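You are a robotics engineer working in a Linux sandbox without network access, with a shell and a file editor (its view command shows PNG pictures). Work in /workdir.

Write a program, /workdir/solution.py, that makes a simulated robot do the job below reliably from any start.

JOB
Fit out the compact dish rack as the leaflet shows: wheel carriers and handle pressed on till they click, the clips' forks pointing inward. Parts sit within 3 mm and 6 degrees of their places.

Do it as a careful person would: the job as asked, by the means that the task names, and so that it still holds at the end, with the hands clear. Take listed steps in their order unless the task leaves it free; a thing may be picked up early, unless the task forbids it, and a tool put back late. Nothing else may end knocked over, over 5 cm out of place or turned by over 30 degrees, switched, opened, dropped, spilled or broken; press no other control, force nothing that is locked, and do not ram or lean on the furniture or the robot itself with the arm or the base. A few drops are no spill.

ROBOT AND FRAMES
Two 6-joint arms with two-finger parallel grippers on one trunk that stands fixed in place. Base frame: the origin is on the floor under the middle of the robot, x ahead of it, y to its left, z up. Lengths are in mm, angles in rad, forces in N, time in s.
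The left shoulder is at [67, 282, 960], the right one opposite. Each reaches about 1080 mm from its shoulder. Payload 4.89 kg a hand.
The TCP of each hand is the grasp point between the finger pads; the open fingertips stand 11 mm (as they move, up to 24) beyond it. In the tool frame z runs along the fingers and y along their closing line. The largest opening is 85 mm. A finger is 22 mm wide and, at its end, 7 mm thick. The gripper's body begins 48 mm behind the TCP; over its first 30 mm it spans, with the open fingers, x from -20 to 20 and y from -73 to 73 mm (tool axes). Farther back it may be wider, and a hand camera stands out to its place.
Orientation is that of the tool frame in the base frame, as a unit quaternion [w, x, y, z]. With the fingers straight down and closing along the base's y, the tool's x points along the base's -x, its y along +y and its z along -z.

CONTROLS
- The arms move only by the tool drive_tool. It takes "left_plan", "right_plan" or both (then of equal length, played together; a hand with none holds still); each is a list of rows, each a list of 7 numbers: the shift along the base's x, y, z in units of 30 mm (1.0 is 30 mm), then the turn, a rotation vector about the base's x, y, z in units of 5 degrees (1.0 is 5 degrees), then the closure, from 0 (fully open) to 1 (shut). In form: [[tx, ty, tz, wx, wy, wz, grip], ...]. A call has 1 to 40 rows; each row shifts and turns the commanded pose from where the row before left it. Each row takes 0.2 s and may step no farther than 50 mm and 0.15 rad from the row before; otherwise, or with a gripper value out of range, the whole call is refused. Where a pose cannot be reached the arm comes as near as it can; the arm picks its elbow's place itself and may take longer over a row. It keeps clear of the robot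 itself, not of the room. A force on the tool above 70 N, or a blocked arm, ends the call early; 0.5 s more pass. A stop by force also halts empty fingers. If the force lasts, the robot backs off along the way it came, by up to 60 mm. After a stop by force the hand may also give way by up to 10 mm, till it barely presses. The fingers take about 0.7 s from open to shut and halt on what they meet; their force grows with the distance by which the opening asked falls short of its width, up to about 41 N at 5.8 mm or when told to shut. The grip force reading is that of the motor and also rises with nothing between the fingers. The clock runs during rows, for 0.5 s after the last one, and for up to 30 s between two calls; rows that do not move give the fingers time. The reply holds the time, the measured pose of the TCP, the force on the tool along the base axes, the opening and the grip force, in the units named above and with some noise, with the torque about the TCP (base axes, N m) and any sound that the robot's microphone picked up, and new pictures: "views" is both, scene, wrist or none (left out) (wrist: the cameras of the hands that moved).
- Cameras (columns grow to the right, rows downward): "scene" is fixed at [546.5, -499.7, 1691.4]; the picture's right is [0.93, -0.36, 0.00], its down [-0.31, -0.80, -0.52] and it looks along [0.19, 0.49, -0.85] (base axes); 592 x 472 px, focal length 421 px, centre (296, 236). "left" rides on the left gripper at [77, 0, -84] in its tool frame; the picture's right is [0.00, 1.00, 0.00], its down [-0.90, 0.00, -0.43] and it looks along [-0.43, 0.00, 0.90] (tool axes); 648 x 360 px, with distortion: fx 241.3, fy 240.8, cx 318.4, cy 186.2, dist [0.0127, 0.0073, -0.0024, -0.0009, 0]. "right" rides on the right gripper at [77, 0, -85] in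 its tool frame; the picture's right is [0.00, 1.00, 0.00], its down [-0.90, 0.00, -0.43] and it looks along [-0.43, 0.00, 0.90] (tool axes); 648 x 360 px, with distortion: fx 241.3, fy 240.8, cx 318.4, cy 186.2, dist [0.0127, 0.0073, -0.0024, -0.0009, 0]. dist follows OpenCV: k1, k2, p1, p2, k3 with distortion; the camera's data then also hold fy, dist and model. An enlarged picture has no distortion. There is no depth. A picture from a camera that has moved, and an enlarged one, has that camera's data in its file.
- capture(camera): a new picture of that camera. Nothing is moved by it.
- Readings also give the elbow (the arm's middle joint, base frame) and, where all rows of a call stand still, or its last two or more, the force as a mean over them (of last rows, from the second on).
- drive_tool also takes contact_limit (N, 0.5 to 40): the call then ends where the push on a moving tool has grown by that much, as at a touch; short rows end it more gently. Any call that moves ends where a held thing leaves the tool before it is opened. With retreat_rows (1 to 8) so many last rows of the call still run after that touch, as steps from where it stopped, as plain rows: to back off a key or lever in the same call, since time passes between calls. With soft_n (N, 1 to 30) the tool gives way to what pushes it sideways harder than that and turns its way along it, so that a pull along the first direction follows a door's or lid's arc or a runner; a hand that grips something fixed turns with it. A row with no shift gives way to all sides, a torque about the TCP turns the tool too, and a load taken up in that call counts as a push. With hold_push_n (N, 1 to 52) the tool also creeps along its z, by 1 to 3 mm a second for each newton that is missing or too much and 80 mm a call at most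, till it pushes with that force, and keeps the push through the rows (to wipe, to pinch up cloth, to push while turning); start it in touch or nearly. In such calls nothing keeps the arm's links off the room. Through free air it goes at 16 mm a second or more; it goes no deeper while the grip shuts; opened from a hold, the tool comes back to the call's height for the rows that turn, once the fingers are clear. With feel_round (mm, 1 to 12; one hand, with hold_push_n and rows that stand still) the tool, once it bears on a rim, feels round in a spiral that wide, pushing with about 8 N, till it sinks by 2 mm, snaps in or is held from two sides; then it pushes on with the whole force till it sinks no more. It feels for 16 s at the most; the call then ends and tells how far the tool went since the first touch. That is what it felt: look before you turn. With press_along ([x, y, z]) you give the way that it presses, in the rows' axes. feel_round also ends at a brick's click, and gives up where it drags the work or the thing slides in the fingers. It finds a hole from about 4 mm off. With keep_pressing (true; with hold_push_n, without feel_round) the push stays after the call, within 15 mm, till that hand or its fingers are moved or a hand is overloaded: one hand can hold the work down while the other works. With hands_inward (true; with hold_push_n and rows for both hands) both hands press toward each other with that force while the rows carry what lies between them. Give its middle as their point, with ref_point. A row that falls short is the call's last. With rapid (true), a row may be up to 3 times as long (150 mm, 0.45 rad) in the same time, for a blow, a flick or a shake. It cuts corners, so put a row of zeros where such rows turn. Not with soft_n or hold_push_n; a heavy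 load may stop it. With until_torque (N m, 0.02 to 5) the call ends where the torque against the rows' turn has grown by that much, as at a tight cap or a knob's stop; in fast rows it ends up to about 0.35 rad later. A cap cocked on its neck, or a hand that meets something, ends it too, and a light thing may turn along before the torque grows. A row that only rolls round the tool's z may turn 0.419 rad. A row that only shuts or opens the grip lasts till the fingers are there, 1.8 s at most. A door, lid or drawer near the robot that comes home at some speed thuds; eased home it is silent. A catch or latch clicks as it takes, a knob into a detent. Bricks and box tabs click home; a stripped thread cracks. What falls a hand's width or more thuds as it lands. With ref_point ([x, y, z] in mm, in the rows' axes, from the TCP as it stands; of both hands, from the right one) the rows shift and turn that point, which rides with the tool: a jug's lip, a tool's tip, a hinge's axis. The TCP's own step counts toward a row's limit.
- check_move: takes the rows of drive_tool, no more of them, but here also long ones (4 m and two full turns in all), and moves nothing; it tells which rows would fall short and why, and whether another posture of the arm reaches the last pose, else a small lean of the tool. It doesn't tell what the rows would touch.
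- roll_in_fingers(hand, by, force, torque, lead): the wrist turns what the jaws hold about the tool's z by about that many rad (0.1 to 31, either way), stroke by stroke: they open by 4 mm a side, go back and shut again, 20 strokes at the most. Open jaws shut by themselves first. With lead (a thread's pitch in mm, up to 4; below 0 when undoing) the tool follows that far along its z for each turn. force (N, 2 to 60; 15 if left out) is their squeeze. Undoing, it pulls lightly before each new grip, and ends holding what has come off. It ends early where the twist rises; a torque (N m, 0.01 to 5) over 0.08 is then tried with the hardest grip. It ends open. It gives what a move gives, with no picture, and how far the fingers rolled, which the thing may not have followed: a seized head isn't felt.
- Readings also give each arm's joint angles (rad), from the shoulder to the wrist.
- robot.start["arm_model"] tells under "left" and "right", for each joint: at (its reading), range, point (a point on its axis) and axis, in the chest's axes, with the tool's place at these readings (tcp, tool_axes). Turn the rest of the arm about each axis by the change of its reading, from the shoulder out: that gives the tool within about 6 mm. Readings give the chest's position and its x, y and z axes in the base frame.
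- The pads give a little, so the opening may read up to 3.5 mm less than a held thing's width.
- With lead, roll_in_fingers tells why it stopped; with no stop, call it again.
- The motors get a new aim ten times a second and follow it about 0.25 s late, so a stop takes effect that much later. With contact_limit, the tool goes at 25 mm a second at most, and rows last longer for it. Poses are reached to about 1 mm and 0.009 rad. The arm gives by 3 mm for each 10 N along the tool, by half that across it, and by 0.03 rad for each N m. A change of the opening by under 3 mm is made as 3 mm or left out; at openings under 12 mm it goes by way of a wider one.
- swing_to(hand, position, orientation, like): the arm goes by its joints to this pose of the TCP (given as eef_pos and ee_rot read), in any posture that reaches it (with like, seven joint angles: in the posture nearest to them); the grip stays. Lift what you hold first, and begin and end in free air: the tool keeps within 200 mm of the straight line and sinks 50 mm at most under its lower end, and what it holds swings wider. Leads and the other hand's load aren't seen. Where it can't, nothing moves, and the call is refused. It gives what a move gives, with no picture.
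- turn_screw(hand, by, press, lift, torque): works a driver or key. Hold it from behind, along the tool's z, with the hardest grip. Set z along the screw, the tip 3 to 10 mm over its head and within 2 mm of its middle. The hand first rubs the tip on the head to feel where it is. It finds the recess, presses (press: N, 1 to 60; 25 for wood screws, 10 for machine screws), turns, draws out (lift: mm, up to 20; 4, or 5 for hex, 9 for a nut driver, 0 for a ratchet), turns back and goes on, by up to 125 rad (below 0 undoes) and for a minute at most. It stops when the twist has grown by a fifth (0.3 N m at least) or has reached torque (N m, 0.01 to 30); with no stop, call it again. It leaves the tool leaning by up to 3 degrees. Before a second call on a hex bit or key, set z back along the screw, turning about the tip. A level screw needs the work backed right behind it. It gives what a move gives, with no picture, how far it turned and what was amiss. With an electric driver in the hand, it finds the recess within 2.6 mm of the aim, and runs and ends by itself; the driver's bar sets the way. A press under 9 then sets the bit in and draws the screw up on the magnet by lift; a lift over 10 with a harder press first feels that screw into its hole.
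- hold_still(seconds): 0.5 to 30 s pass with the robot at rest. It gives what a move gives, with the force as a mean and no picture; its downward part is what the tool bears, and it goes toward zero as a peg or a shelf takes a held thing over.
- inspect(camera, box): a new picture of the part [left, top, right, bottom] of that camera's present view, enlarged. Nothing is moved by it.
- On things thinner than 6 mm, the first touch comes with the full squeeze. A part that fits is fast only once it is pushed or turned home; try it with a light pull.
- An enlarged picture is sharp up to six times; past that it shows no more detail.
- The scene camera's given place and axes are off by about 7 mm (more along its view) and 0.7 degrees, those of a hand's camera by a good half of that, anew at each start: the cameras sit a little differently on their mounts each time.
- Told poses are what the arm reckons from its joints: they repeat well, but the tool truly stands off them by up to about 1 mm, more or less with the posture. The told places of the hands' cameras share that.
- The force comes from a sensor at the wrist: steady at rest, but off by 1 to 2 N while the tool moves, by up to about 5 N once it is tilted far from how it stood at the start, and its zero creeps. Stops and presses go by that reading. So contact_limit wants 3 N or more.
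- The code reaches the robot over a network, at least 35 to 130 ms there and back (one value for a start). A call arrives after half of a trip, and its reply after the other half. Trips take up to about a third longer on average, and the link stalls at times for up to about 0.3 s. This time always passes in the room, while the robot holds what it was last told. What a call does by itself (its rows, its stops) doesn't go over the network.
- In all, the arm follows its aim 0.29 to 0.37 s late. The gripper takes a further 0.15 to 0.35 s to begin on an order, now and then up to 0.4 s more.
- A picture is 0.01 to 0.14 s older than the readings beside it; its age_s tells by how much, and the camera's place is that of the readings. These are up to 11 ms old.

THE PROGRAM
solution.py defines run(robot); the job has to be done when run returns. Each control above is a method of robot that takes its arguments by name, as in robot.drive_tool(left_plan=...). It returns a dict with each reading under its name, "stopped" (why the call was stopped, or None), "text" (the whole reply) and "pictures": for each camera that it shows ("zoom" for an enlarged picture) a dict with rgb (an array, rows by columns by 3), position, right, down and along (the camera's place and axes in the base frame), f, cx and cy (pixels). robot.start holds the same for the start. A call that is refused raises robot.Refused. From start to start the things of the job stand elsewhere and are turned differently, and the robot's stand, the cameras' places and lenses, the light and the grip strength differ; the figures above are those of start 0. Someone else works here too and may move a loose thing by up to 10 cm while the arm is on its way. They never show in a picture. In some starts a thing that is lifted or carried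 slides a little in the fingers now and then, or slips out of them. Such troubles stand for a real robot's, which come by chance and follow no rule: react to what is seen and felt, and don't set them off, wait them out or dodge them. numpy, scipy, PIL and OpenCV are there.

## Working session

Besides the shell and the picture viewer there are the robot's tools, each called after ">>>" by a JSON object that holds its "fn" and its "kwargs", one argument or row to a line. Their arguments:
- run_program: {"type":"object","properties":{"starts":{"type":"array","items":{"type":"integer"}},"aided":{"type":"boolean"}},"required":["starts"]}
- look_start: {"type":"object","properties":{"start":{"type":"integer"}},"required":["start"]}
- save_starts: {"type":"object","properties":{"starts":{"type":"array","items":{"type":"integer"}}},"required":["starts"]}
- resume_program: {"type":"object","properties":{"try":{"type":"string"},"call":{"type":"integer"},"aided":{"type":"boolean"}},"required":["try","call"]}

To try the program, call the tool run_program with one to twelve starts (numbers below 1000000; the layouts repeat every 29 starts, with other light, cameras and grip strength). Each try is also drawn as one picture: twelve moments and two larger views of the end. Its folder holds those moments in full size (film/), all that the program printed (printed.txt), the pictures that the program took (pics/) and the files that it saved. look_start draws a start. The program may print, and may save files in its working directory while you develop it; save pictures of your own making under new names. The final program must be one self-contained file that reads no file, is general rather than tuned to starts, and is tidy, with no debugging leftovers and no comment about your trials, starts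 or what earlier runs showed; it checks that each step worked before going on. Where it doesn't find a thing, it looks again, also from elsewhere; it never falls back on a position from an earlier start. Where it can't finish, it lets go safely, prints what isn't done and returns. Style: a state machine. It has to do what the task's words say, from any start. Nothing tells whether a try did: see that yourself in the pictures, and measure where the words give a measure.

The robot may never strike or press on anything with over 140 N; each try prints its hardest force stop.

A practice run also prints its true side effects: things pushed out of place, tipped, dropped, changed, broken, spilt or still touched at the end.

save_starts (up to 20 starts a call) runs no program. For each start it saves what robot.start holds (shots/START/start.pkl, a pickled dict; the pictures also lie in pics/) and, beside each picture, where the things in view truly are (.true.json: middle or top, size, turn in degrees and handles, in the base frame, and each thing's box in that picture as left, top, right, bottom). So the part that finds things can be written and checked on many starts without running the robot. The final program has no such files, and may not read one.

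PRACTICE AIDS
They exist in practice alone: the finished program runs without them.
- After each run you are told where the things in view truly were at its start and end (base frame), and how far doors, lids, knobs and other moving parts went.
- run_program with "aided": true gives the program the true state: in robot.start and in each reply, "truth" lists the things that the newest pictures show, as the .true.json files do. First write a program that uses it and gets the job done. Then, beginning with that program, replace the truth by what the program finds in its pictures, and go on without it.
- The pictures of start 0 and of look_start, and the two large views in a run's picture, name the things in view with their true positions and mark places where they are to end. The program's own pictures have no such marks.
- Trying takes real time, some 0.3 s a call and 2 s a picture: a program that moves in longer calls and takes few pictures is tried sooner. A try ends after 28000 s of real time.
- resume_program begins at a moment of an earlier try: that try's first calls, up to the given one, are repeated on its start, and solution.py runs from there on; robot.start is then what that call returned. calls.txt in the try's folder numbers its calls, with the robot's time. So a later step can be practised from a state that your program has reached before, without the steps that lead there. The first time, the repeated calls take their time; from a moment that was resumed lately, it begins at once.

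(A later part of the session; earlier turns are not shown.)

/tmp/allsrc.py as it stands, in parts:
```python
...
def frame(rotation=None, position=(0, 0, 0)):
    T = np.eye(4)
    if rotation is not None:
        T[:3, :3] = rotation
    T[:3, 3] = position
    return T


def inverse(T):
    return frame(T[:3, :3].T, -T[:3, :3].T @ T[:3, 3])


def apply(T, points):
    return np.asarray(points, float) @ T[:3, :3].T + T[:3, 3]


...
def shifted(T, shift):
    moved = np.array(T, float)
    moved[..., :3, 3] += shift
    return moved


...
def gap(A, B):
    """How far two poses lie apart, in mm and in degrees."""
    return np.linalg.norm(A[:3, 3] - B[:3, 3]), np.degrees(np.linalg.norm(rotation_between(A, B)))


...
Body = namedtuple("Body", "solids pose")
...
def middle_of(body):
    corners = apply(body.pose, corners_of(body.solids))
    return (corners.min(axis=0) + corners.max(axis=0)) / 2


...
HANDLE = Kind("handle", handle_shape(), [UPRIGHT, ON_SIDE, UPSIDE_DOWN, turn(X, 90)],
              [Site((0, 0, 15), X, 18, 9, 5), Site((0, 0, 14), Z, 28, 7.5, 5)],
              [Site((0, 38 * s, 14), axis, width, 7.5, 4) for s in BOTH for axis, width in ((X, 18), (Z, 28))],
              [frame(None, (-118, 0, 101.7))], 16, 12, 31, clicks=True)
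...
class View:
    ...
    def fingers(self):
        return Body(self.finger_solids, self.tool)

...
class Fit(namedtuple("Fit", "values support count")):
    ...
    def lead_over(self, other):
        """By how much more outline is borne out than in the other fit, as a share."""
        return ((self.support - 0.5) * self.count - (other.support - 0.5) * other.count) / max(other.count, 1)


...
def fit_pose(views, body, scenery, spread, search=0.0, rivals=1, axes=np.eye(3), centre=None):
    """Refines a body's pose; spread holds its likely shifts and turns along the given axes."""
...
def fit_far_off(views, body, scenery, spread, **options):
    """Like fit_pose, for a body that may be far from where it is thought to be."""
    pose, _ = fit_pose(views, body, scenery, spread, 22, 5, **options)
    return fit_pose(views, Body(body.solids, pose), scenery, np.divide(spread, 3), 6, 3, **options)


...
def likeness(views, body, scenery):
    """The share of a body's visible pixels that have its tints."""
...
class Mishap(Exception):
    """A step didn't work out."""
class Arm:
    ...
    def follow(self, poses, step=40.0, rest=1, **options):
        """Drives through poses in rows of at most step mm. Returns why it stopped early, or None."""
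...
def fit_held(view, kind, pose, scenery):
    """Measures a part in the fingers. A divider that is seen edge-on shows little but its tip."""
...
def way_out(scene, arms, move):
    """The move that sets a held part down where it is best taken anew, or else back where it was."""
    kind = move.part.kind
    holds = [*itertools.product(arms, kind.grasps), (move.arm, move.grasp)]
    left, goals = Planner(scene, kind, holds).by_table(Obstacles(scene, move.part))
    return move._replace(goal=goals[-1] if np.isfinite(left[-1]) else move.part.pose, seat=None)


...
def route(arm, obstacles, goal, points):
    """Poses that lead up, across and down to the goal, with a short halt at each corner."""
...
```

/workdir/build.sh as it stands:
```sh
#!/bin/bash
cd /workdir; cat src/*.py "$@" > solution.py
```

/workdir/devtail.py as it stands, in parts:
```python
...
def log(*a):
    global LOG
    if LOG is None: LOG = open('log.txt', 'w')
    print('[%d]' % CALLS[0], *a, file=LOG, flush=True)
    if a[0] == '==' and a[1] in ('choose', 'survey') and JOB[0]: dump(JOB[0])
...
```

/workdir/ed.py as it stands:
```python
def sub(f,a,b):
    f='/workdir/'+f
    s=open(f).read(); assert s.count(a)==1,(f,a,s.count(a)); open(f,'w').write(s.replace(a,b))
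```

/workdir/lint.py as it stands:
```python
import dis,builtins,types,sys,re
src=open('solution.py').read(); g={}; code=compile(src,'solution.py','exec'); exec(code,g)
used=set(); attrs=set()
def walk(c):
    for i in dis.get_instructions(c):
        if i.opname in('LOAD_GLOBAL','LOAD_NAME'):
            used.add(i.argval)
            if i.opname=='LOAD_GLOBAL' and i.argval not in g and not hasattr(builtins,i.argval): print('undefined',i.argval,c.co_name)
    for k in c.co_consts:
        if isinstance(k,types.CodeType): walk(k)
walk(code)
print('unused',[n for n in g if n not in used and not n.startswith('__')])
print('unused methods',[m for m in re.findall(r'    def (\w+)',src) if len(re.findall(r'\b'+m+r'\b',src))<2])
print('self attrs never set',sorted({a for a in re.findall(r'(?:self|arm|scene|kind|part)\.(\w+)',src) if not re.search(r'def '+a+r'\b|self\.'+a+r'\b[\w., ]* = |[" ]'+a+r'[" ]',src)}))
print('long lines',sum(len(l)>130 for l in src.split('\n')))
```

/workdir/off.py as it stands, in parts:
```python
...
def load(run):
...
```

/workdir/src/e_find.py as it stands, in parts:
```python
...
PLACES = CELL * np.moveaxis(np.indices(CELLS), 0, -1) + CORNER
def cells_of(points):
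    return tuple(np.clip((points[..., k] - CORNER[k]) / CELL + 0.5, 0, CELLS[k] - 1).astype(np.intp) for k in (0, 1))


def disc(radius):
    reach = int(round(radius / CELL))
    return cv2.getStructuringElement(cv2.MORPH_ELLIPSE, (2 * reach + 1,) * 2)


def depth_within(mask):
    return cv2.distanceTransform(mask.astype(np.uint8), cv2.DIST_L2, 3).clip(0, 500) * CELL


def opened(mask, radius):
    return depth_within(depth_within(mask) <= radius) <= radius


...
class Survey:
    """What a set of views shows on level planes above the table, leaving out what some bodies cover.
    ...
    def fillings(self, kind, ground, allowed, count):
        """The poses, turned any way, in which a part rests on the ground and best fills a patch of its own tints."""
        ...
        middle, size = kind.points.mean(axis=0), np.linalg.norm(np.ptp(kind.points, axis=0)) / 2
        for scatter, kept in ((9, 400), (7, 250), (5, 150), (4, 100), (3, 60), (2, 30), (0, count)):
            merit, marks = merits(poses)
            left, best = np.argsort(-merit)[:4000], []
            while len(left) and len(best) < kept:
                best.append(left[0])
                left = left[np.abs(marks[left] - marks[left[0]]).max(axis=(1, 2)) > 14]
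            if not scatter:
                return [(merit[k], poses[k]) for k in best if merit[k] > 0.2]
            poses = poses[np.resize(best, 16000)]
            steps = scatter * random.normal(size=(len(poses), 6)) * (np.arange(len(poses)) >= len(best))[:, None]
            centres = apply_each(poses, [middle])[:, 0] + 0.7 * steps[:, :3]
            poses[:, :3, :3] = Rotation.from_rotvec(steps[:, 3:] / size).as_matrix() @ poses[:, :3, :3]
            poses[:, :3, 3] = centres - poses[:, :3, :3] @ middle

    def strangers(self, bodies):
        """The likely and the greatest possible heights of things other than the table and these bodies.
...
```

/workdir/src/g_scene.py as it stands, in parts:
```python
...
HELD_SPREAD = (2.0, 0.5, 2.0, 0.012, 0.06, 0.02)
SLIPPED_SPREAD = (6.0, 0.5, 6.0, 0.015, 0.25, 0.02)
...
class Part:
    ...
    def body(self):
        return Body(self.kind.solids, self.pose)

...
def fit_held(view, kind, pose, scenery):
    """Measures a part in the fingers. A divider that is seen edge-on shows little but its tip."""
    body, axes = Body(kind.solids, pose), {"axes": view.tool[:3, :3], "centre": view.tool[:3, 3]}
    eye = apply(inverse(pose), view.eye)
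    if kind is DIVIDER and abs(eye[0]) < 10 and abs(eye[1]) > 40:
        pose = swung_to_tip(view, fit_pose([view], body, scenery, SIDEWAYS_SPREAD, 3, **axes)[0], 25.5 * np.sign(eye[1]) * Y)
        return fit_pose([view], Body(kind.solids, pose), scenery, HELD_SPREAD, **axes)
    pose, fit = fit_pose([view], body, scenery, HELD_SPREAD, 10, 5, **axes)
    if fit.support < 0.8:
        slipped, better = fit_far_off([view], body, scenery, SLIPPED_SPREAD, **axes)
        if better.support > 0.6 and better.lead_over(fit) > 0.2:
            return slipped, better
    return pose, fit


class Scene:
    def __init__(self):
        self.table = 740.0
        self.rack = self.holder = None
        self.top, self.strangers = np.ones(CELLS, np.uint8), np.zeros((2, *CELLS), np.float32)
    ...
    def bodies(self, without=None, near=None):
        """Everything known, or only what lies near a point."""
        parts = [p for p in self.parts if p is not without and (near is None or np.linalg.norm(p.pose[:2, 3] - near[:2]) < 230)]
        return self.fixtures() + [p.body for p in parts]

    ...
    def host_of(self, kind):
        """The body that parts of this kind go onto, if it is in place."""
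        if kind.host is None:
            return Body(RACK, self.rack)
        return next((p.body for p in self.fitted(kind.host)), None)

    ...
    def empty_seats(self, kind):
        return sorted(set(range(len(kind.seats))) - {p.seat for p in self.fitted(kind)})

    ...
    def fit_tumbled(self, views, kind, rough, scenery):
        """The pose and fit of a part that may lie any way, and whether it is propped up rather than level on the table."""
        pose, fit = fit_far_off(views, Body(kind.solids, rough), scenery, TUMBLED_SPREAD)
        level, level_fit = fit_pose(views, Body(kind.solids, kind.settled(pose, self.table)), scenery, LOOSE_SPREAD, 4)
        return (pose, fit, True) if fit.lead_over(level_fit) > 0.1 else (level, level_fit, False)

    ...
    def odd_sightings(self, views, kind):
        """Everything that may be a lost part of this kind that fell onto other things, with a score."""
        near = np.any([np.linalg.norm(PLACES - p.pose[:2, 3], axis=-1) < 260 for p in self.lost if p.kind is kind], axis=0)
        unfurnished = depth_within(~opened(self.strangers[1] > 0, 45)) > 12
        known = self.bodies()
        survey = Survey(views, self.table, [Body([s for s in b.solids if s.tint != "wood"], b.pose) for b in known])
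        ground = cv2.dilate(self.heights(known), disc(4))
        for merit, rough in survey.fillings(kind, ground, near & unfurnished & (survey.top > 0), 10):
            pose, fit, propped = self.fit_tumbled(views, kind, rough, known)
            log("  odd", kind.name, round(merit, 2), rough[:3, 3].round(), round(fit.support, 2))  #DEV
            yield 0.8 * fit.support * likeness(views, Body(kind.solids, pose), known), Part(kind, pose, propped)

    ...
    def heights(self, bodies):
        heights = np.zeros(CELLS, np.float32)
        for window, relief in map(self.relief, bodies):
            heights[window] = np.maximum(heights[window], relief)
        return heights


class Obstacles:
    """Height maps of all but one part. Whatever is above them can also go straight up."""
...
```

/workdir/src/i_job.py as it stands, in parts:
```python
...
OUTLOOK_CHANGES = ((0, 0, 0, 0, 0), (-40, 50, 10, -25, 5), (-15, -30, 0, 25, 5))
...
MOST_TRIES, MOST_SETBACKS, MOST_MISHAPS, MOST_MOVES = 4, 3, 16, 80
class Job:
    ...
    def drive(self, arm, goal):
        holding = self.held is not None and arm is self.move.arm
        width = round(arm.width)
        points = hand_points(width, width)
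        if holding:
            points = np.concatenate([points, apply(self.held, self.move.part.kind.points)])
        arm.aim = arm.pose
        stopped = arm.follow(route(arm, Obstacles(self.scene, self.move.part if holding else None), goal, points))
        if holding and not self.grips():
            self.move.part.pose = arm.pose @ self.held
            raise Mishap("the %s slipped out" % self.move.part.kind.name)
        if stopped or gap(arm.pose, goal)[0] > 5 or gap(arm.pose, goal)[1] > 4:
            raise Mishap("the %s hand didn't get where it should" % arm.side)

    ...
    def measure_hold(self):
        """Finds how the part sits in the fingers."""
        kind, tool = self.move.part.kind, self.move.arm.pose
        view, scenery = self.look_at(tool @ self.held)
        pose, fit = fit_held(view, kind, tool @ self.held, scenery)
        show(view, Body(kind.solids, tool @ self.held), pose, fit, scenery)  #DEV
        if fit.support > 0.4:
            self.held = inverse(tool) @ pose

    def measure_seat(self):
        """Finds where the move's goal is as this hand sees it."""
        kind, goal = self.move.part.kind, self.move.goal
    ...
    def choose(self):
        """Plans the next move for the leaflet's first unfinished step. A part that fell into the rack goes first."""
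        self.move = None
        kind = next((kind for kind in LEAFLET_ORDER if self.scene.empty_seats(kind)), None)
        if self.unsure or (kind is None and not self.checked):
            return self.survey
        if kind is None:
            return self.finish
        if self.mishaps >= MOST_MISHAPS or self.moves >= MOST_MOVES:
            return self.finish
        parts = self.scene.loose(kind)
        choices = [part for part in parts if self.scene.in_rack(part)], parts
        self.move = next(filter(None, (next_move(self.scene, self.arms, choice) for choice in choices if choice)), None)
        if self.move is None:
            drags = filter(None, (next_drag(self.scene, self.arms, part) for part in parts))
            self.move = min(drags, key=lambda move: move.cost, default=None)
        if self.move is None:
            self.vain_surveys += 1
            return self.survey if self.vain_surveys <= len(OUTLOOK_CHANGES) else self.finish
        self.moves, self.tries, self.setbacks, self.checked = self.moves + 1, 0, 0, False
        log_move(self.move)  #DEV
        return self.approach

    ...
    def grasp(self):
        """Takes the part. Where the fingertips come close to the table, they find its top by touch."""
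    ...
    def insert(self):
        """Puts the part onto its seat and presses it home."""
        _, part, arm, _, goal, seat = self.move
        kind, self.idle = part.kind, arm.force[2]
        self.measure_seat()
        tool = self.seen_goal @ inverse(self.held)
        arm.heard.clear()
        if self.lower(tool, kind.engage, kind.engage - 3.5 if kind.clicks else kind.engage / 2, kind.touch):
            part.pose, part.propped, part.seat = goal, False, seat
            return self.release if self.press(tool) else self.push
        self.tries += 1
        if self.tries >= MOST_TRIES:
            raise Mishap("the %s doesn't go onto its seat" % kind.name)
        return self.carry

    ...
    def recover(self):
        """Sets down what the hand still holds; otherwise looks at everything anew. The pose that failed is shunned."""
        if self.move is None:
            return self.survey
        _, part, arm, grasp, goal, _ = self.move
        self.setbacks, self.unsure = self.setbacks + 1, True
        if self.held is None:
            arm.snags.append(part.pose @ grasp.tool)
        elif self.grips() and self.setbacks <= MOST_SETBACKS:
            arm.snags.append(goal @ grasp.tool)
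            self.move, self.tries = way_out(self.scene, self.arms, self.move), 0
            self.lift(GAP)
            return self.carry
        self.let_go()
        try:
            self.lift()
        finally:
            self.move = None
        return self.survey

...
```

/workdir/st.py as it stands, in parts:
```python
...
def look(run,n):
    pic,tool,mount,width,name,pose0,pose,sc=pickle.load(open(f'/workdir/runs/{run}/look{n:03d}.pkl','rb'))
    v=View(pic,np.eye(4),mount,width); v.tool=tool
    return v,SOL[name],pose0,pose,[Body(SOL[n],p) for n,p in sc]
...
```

```bash
cd /workdir; python3 - <<'EOF'
from ed import sub
sub('src/g_scene.py', '''    """Measures a part in the fingers. A divider that is seen edge-on shows little but its tip."""''',
'''    """Measures a part in the fingers.

    A divider that is seen edge-on shows little but its tip. The handle may slide far along its length and still look much the same.
    """''')
sub('src/g_scene.py', '''    pose, fit = fit_pose([view], body, scenery, HELD_SPREAD, 10, 5, **axes)
    if fit.support < 0.8:
        slipped, better = fit_far_off([view], body, scenery, SLIPPED_SPREAD, **axes)
        if better.support > 0.6 and better.lead_over(fit) > 0.2:
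            return slipped, better
    return pose, fit
''', '''    pose, fit = fit_pose([view], body, scenery, HELD_SPREAD, 10, 5, **axes)
    if kind is HANDLE:
        slid = [fit_far_off([view], Body(kind.solids, body.pose @ frame(None, slide * Y)), scenery, SLIPPED_SPREAD, **axes)
                for slide in range(-60, 61, 20)]
        merits = [f.support * likeness([view], Body(kind.solids, T), scenery) * (f.count > 30) for T, f in [(pose, fit), *slid]]
        return slid[np.argmax(merits[1:])] if max(merits) > merits[0] + 0.13 else (pose, fit)
    if fit.support < 0.8:
        slipped, better = fit_far_off([view], body, scenery, SLIPPED_SPREAD, **axes)
        if better.support > 0.6 and better.lead_over(fit) > 0.2:
            return slipped, better
    return pose, fit
''')
sub('src/g_scene.py', '''        near = np.any([np.linalg.norm(PLACES - p.pose[:2, 3], axis=-1) < 260 for p in self.lost if p.kind is kind], axis=0)
        unfurnished = depth_within(~opened(self.strangers[1] > 0, 45)) > 12
        known = self.bodies()
        survey = Survey(views, self.table, [Body([s for s in b.solids if s.tint != "wood"], b.pose) for b in known])
        ground = cv2.dilate(self.heights(known), disc(4))
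        for merit, rough in survey.fillings(kind, ground, near & unfurnished & (survey.top > 0), 10):
            pose, fit, propped = self.fit_tumbled(views, kind, rough, known)
            log("  odd", kind.name, round(merit, 2), rough[:3, 3].round(), round(fit.support, 2))  #DEV
            yield''', '''        known, host, last = self.bodies(), self.host_of(kind), [p.pose for p in self.lost if p.kind is kind]
        survey = Survey(views, self.table, [Body([s for s in b.solids if s.tint != "wood"], b.pose) for b in known])
        ground = cv2.dilate(self.heights(known), disc(4))
        roughs = [host.pose @ kind.seats[seat] for seat in self.empty_seats(kind) if host]
        for pose in last:
            points = apply(pose, kind.points)
            roughs.append(shifted(pose, (self.table + ground[cells_of(points)] - points[:, 2]).max() * Z))
        away = np.min([np.linalg.norm(PLACES - pose[:2, 3], axis=-1) for pose in last], axis=0)
        unfurnished = (depth_within(~opened(self.strangers[1] > 0, 45)) > 12) & (survey.top > 0)
        for reach in (110, 300):
            roughs += survey.fillings(kind, ground, unfurnished & (away < reach), 8)
        for rough in roughs:
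            pose, fit, propped = self.fit_tumbled(views, kind, rough, known)
            log("  odd", kind.name, middle_of(Body(kind.solids, pose)).round(), round(fit.support, 2), round(likeness(views, Body(kind.solids, pose), known), 2))  #DEV
            yield''')
sub('src/e_find.py', "return [(merit[k], poses[k]) for k in best if merit[k] > 0.2]", "return [poses[k] for k in best if merit[k] > 0.2]")
sub('src/i_job.py', '''        stopped = arm.follow(route(arm, Obstacles(self.scene, self.move.part if holding else None), goal, points))
''', '''        wary = {"contact_limit": 10} if holding and self.scene.lost else {}
        stopped = arm.follow(route(arm, Obstacles(self.scene, self.move.part if holding else None), goal, points), **wary)
''')
sub('src/i_job.py', '''        if fit.support > 0.4:
            self.held = inverse(tool) @ pose
''', '''        if fit.support > 0.4:
            self.held = inverse(tool) @ pose
        if self.move.seat is not None and (fit.support < 0.3 or gap(inverse(self.held), self.move.grasp.tool)[0] > 20):
            raise Mishap("the %s has slid too far in the fingers" % kind.name)
''')
sub('src/i_job.py', '''            self.move, self.tries = way_out(self.scene, self.arms, self.move), 0
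''', '''            as_held = self.move._replace(grasp=grasp._replace(tool=inverse(self.held)))
            self.move, self.tries = way_out(self.scene, self.arms, as_held), 0
''')
sub('src/i_job.py', "kind.engage - 3.5 if kind.clicks", "kind.engage - 6 if kind.clicks")
sub('src/i_job.py', '''        if self.mishaps >= MOST_MISHAPS or self.moves >= MOST_MOVES:
            return self.finish
''', '''        if self.mishaps >= MOST_MISHAPS or self.moves >= MOST_MOVES:
            return self.finish
        if self.scene.lost and self.vain_surveys < len(OUTLOOK_CHANGES) - 1:
            self.vain_surveys += 1
            return self.survey
''')
EOF
cat t28.py; grep -n "vain_surveys\|self.surveys" src/i_job.py
```

```text
from st import *
import resource
def log_(*a): print(*a)
for a in sys.argv[1:]:
    run,call=a.split(':'); call=int(call)
    S=sorted(int(f[-6:-3]) for f in glob.glob(f'runs/{run}/state*.gz')); prev=max([s for s in S if s<call] or [call])
    j=state(run,prev); V=survey(run,call); t=time.time()
    if prev==call: j.scene.parts=[]; j.scene.holder=None
    sc=j.scene; sc.take_stock(Survey(V,sc.table))
    print(a,'%.0fs'%(time.time()-t),resource.getrusage(0).ru_maxrss//1000,'MB',{k.name: sc.missing(k) for k in LEAFLET_ORDER if sc.missing(k)}, ' '.join('%s.r%d%s(%d,%d)%.2f' % (p.kind.name[:4], p.kind.rest_of(p.pose), '^' * p.propped, *p.pose[:2, 3], p.score) for p in sc.loose()))
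26:        self.surveys = self.vain_surveys = self.mishaps = self.moves = self.tries = self.setbacks = 0
124:        for x, y, z, yaw, tilt in np.add(OUTLOOKS, OUTLOOK_CHANGES[self.surveys % len(OUTLOOK_CHANGES)]):
185:            self.surveys += 1
205:        if self.scene.lost and self.vain_surveys < len(OUTLOOK_CHANGES) - 1:
206:            self.vain_surveys += 1
215:            self.vain_surveys += 1
216:            return self.survey if self.vain_surveys <= len(OUTLOOK_CHANGES) else self.finish
274:        self.move, self.surveys = None, 0
352:        self.move, self.surveys, self.vain_surveys = None, 0, 0
```

```bash
cd /workdir; export OMP_NUM_THREADS=1; cat > t38.py <<'EOF'
from st import *
A=[e for e in pickle.load(open('/tmp/held.pkl','rb')) if e[2][0]=='handle']
for e in A:
    v,sol,p0,p1,sc=look(e[0],e[1]); out=[]
    for s in (0,-25,45):
        q,f=fit_held(v,HANDLE,p0@frame(None,s*Y),sc); out.append('%s %.2f'%((inverse(p1)@q)[:3,3].round().astype(int),f.support))
    print(e[0],e[1],*out,sep=' | ')
EOF
sed -i 's/^def log_(\*a): print(\*a)/import st\nif "-v" in sys.argv: sys.argv.remove("-v"); st.log=lambda *a: a[0]=="  odd" and print(*a)/' t28.py
(python3 t38.py > /tmp/a.txt 2>&1 & python3 t28.py -v 019_start18:378 019_start7:580 > /tmp/b.txt 2>&1; wait); cat /tmp/a.txt /tmp/b.txt | cut -c1-330
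```

```text
016_start14 | 66 | [0 0 0] 0.99 | [0 0 0] 1.00 | [0 0 0] 1.00
016_start14 | 68 | [0 0 0] 0.86 | [0 0 0] 0.99 | [ 0 -1  0] 0.98
016_start15 | 84 | [0 0 0] 0.86 | [0 0 0] 0.86 | [10  1  0] 0.90
016_start15 | 86 | [0 0 0] 0.73 | [ 0 -2  0] 0.83 | [ 0 -2 -1] 0.84
016_start5 | 72 | [0 0 0] 1.00 | [0 0 0] 1.00 | [0 0 0] 1.00
016_start5 | 74 | [0 0 0] 0.95 | [0 2 4] 1.00 | [0 1 3] 1.00
016_start6 | 73 | [0 0 0] 0.99 | [0 0 0] 0.99 | [0 0 0] 0.99
016_start6 | 75 | [0 0 0] 0.98 | [0 1 1] 0.94 | [ 0  0 -1] 0.95
016_start8 | 67 | [0 0 0] 0.84 | [-9 -2  0] 0.92 | [-9 -1  0] 0.92
016_start8 | 69 | [ 0  0 -1] 0.97 | [ 0 -1  2] 0.97 | [0 0 0] 0.95
016_start9 | 73 | [0 0 1] 0.60 | [ 0 -1  1] 0.82 | [ 0 -4  2] 0.71
017_start17 | 72 | [0 0 0] 0.91 | [0 0 0] 0.91 | [0 0 0] 0.93
017_start17 | 75 | [0 0 0] 0.77 | [ 0 -3  2] 0.82 | [ 0 -3  3] 0.82
017_start17 | 77 | [0 0 0] 0.86 | [0 0 0] 0.84 | [ 0 -1 -2] 0.81
017_start2 | 78 | [0 0 0] 0.75 | [10  1  0] 0.87 | [0 0 0] 0.75
017_start2 | 80 | [0 0 0] 0.97 | [0 1 1] 0.95 | [ 0 -1 -2] 0.94
019_start13 | 69 | [0 0 0] 0.98 | [ 0 -1  0] 1.00 | [0 0 0] 1.00
019_start13 | 71 | [0 0 0] 1.00 | [0 0 0] 1.00 | [0 0 0] 1.00
019_start13 | 73 | [0 0 0] 0.96 | [ 0 -1  1] 0.96 | [0 0 0] 0.98
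019_start16 | 77 | [0 0 0] 0.87 | [0 0 0] 0.86 | [0 0 0] 0.87
019_start16 | 79 | [0 0 0] 0.98 | [ 0 -1 -4] 0.97 | [ 0 -1 -4] 0.95
019_start18 | 85 | [0 0 0] 0.94 | [ 0 -3 -1] 0.96 | [ 0 -3 -1] 0.94
019_start19 | 78 | [0 0 0] 0.81 | [ 0 -1  0] 0.85 | [ 0 -6  8] 0.68
019_start19 | 79 | [0 0 0] 0.95 | [ 0 -1 -2] 0.94 | [ 0 -6 -3] 0.95
019_start3 | 69 | [0 0 0] 1.00 | [0 0 0] 1.00 | [0 0 0] 1.00
019_start3 | 71 | [0 0 0] 0.96 | [ 0  1 -1] 0.94 | [ 0  2 -1] 0.96
019_start7 | 69 | [0 0 0] 1.00 | [0 0 0] 1.00 | [0 0 0] 1.00
019_start7 | 71 | [ 0 57 -7] 0.90 | [ 0 30 -5] 0.88 | [ 0 57 -7] 0.92
019_start7 | 73 | [ 1 58 -5] 0.97 | [ 0 30 -3] 0.94 | [ 1 57 -5] 0.97
019_start7 | 75 | [ 1 59 -4] 0.97 | [ 0 29 -3] 0.91 | [ 1 59 -4] 0.97
  odd tine row [776.  27. 800.] 0.78 0.89
  odd tine row [777.  87. 773.] 0.2 0.17
  odd tine row [776.  27. 800.] 0.78 0.89
  odd tine row [776.  27. 800.] 0.78 0.89
  odd tine row [776.  27. 800.] 0.79 0.89
  odd tine row [776.  27. 800.] 0.79 0.89
  odd tine row [776.  27. 773.] 0.4 0.68
  odd tine row [776.  27. 800.] 0.79 0.89
  odd tine row [758.  29. 773.] 0.3 0.4
  odd tine row [776.  27. 800.] 0.79 0.89
  odd tine row [735.  22. 773.] 0.25 0.09
  odd tine row [987.   4. 812.] 0.16 0.21
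  odd tine row [987.  -1. 812.] 0.18 0.21
  odd tine row [991.  35. 817.] 0.16 0.19
  odd tine row [996.  53. 814.] 0.15 0.31
  odd tine row [994.  57. 815.] 0.17 0.2
  odd tine row [1004.  -39.  805.] 0.22 0.3
  odd tine row [993. -25. 803.] 0.19 0.18
  odd tine row [1005.   48.  816.] 0.14 0.32
019_start18:378 73s 524 MB {} divi.r0^(894,-326)0.85 divi.r0^(904,-287)0.84 divi.r0^(884,-365)0.83 clip.r0(669,-465)0.81 bask.r0(805,-466)0.78 hand.r0(632,273)0.74 tine.r0(984,313)0.73 clip.r0(964,-209)0.55 tine.r0^(775,27)0.56
  odd handle [662. -10. 845.] 0.6 0.25
  odd handle [654. -17. 755.] 0.68 0.1
  odd handle [662.  41. 796.] 0.19 0.18
  odd handle [663.  27. 796.] 0.24 0.19
  odd handle [663.  27. 796.] 0.31 0.2
  odd handle [654.  29. 755.] 0.59 0.15
  odd handle [663.  24. 796.] 0.34 0.19
  odd handle [669.  33. 796.] 0.22 0.25
  odd handle [669.  55. 796.] 0.27 0.27
  odd handle [654.  41. 755.] 0.69 0.11
  odd handle [654.  54. 755.] 0.61 0.13
  odd handle [651.  49. 787.] 0.68 0.1
  odd handle [654.  58. 755.] 0.62 0.13
  odd handle [654.  53. 755.] 0.76 0.11
  odd handle [668.  76. 802.] 0.43 0.35
  odd handle [654.  35. 755.] 0.66 0.1
  odd handle [654.  72. 755.] 0.71 0.11
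  odd handle [675.  39. 801.] 0.47 0.34
019_start7:580 41s 524 MB {'handle': 1} 
```

```bash
cd /workdir; python3 - <<'EOF'
import re,glob
for f in sorted(glob.glob('runs/01[2-9]_start*/log.txt')):
    n=0; ev=[]; mv=None
    for l in open(f):
        m=re.search(r'MOVE (.*?) (left|right) (\S+) > (\S+) w(\d+)',l)
        if m: mv=m.groups()
        if '== grasp' in l: n+=1
        if 'TROUBLE' in l and ('slipped' in l or 'as it rose' in l or 'where it was seen' in l): ev.append('%d:%s:%s'%(n,mv[0][:5],'slip' if 'slipped' in l else 'rose' if 'rose' in l else 'moved'))
        m=re.search(r'look#(\d+) (.*?) shift \[(.*?)\]',l)
    if n>3: print(f.split('/')[1],n,*ev)
EOF
```

```text
013_start0 21
014_start1 21 13:baske:moved
014_start10 21
014_start11 19
014_start12 21
014_start2 6
014_start3 30 19:handl:moved
014_start4 21
014_start5 18
014_start7 23 20:handl:moved 20:handl:moved 20:handl:moved 20:handl:moved 20:handl:moved 20:handl:moved 20:handl:moved 20:handl:moved 20:handl:moved
016_start14 18
016_start15 24
016_start2 10 4:wheel:slip 7:wheel:slip 10:wheel:slip
016_start5 21
016_start6 20 4:wheel:moved 7:tine :slip
016_start8 20
016_start9 22 14:tine :slip
017_start13 11
017_start16 16 8:wheel:rose
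017_start17 21
017_start18 18 1:wheel:moved
017_start19 14 10:tine :rose 13:tine :moved
017_start2 24 6:wheel:slip 10:tine :rose
019_start13 21 15:clip:moved
019_start16 24
019_start18 29 16:tine :slip 17:tine :slip
019_start19 22 21:handl:slip
019_start3 21
019_start7 21
```

```bash
cd /workdir && ./build.sh devtail.py && python3 lint.py; wc -l src/*.py devtail.py solution.py
```

```text
unused ['run', 'traceback']
unused methods ['__getattr__']
self attrs never set []
long lines 21
   146 src/a_geometry.py
   145 src/c_shapes.py
   127 src/c_u_kinds.py
   306 src/d_view.py
   176 src/e_find.py
   143 src/f_arm.py
   282 src/g_scene.py
   194 src/h_plan.py
   402 src/i_job.py
    67 devtail.py
  1988 solution.py
  3976 total
```

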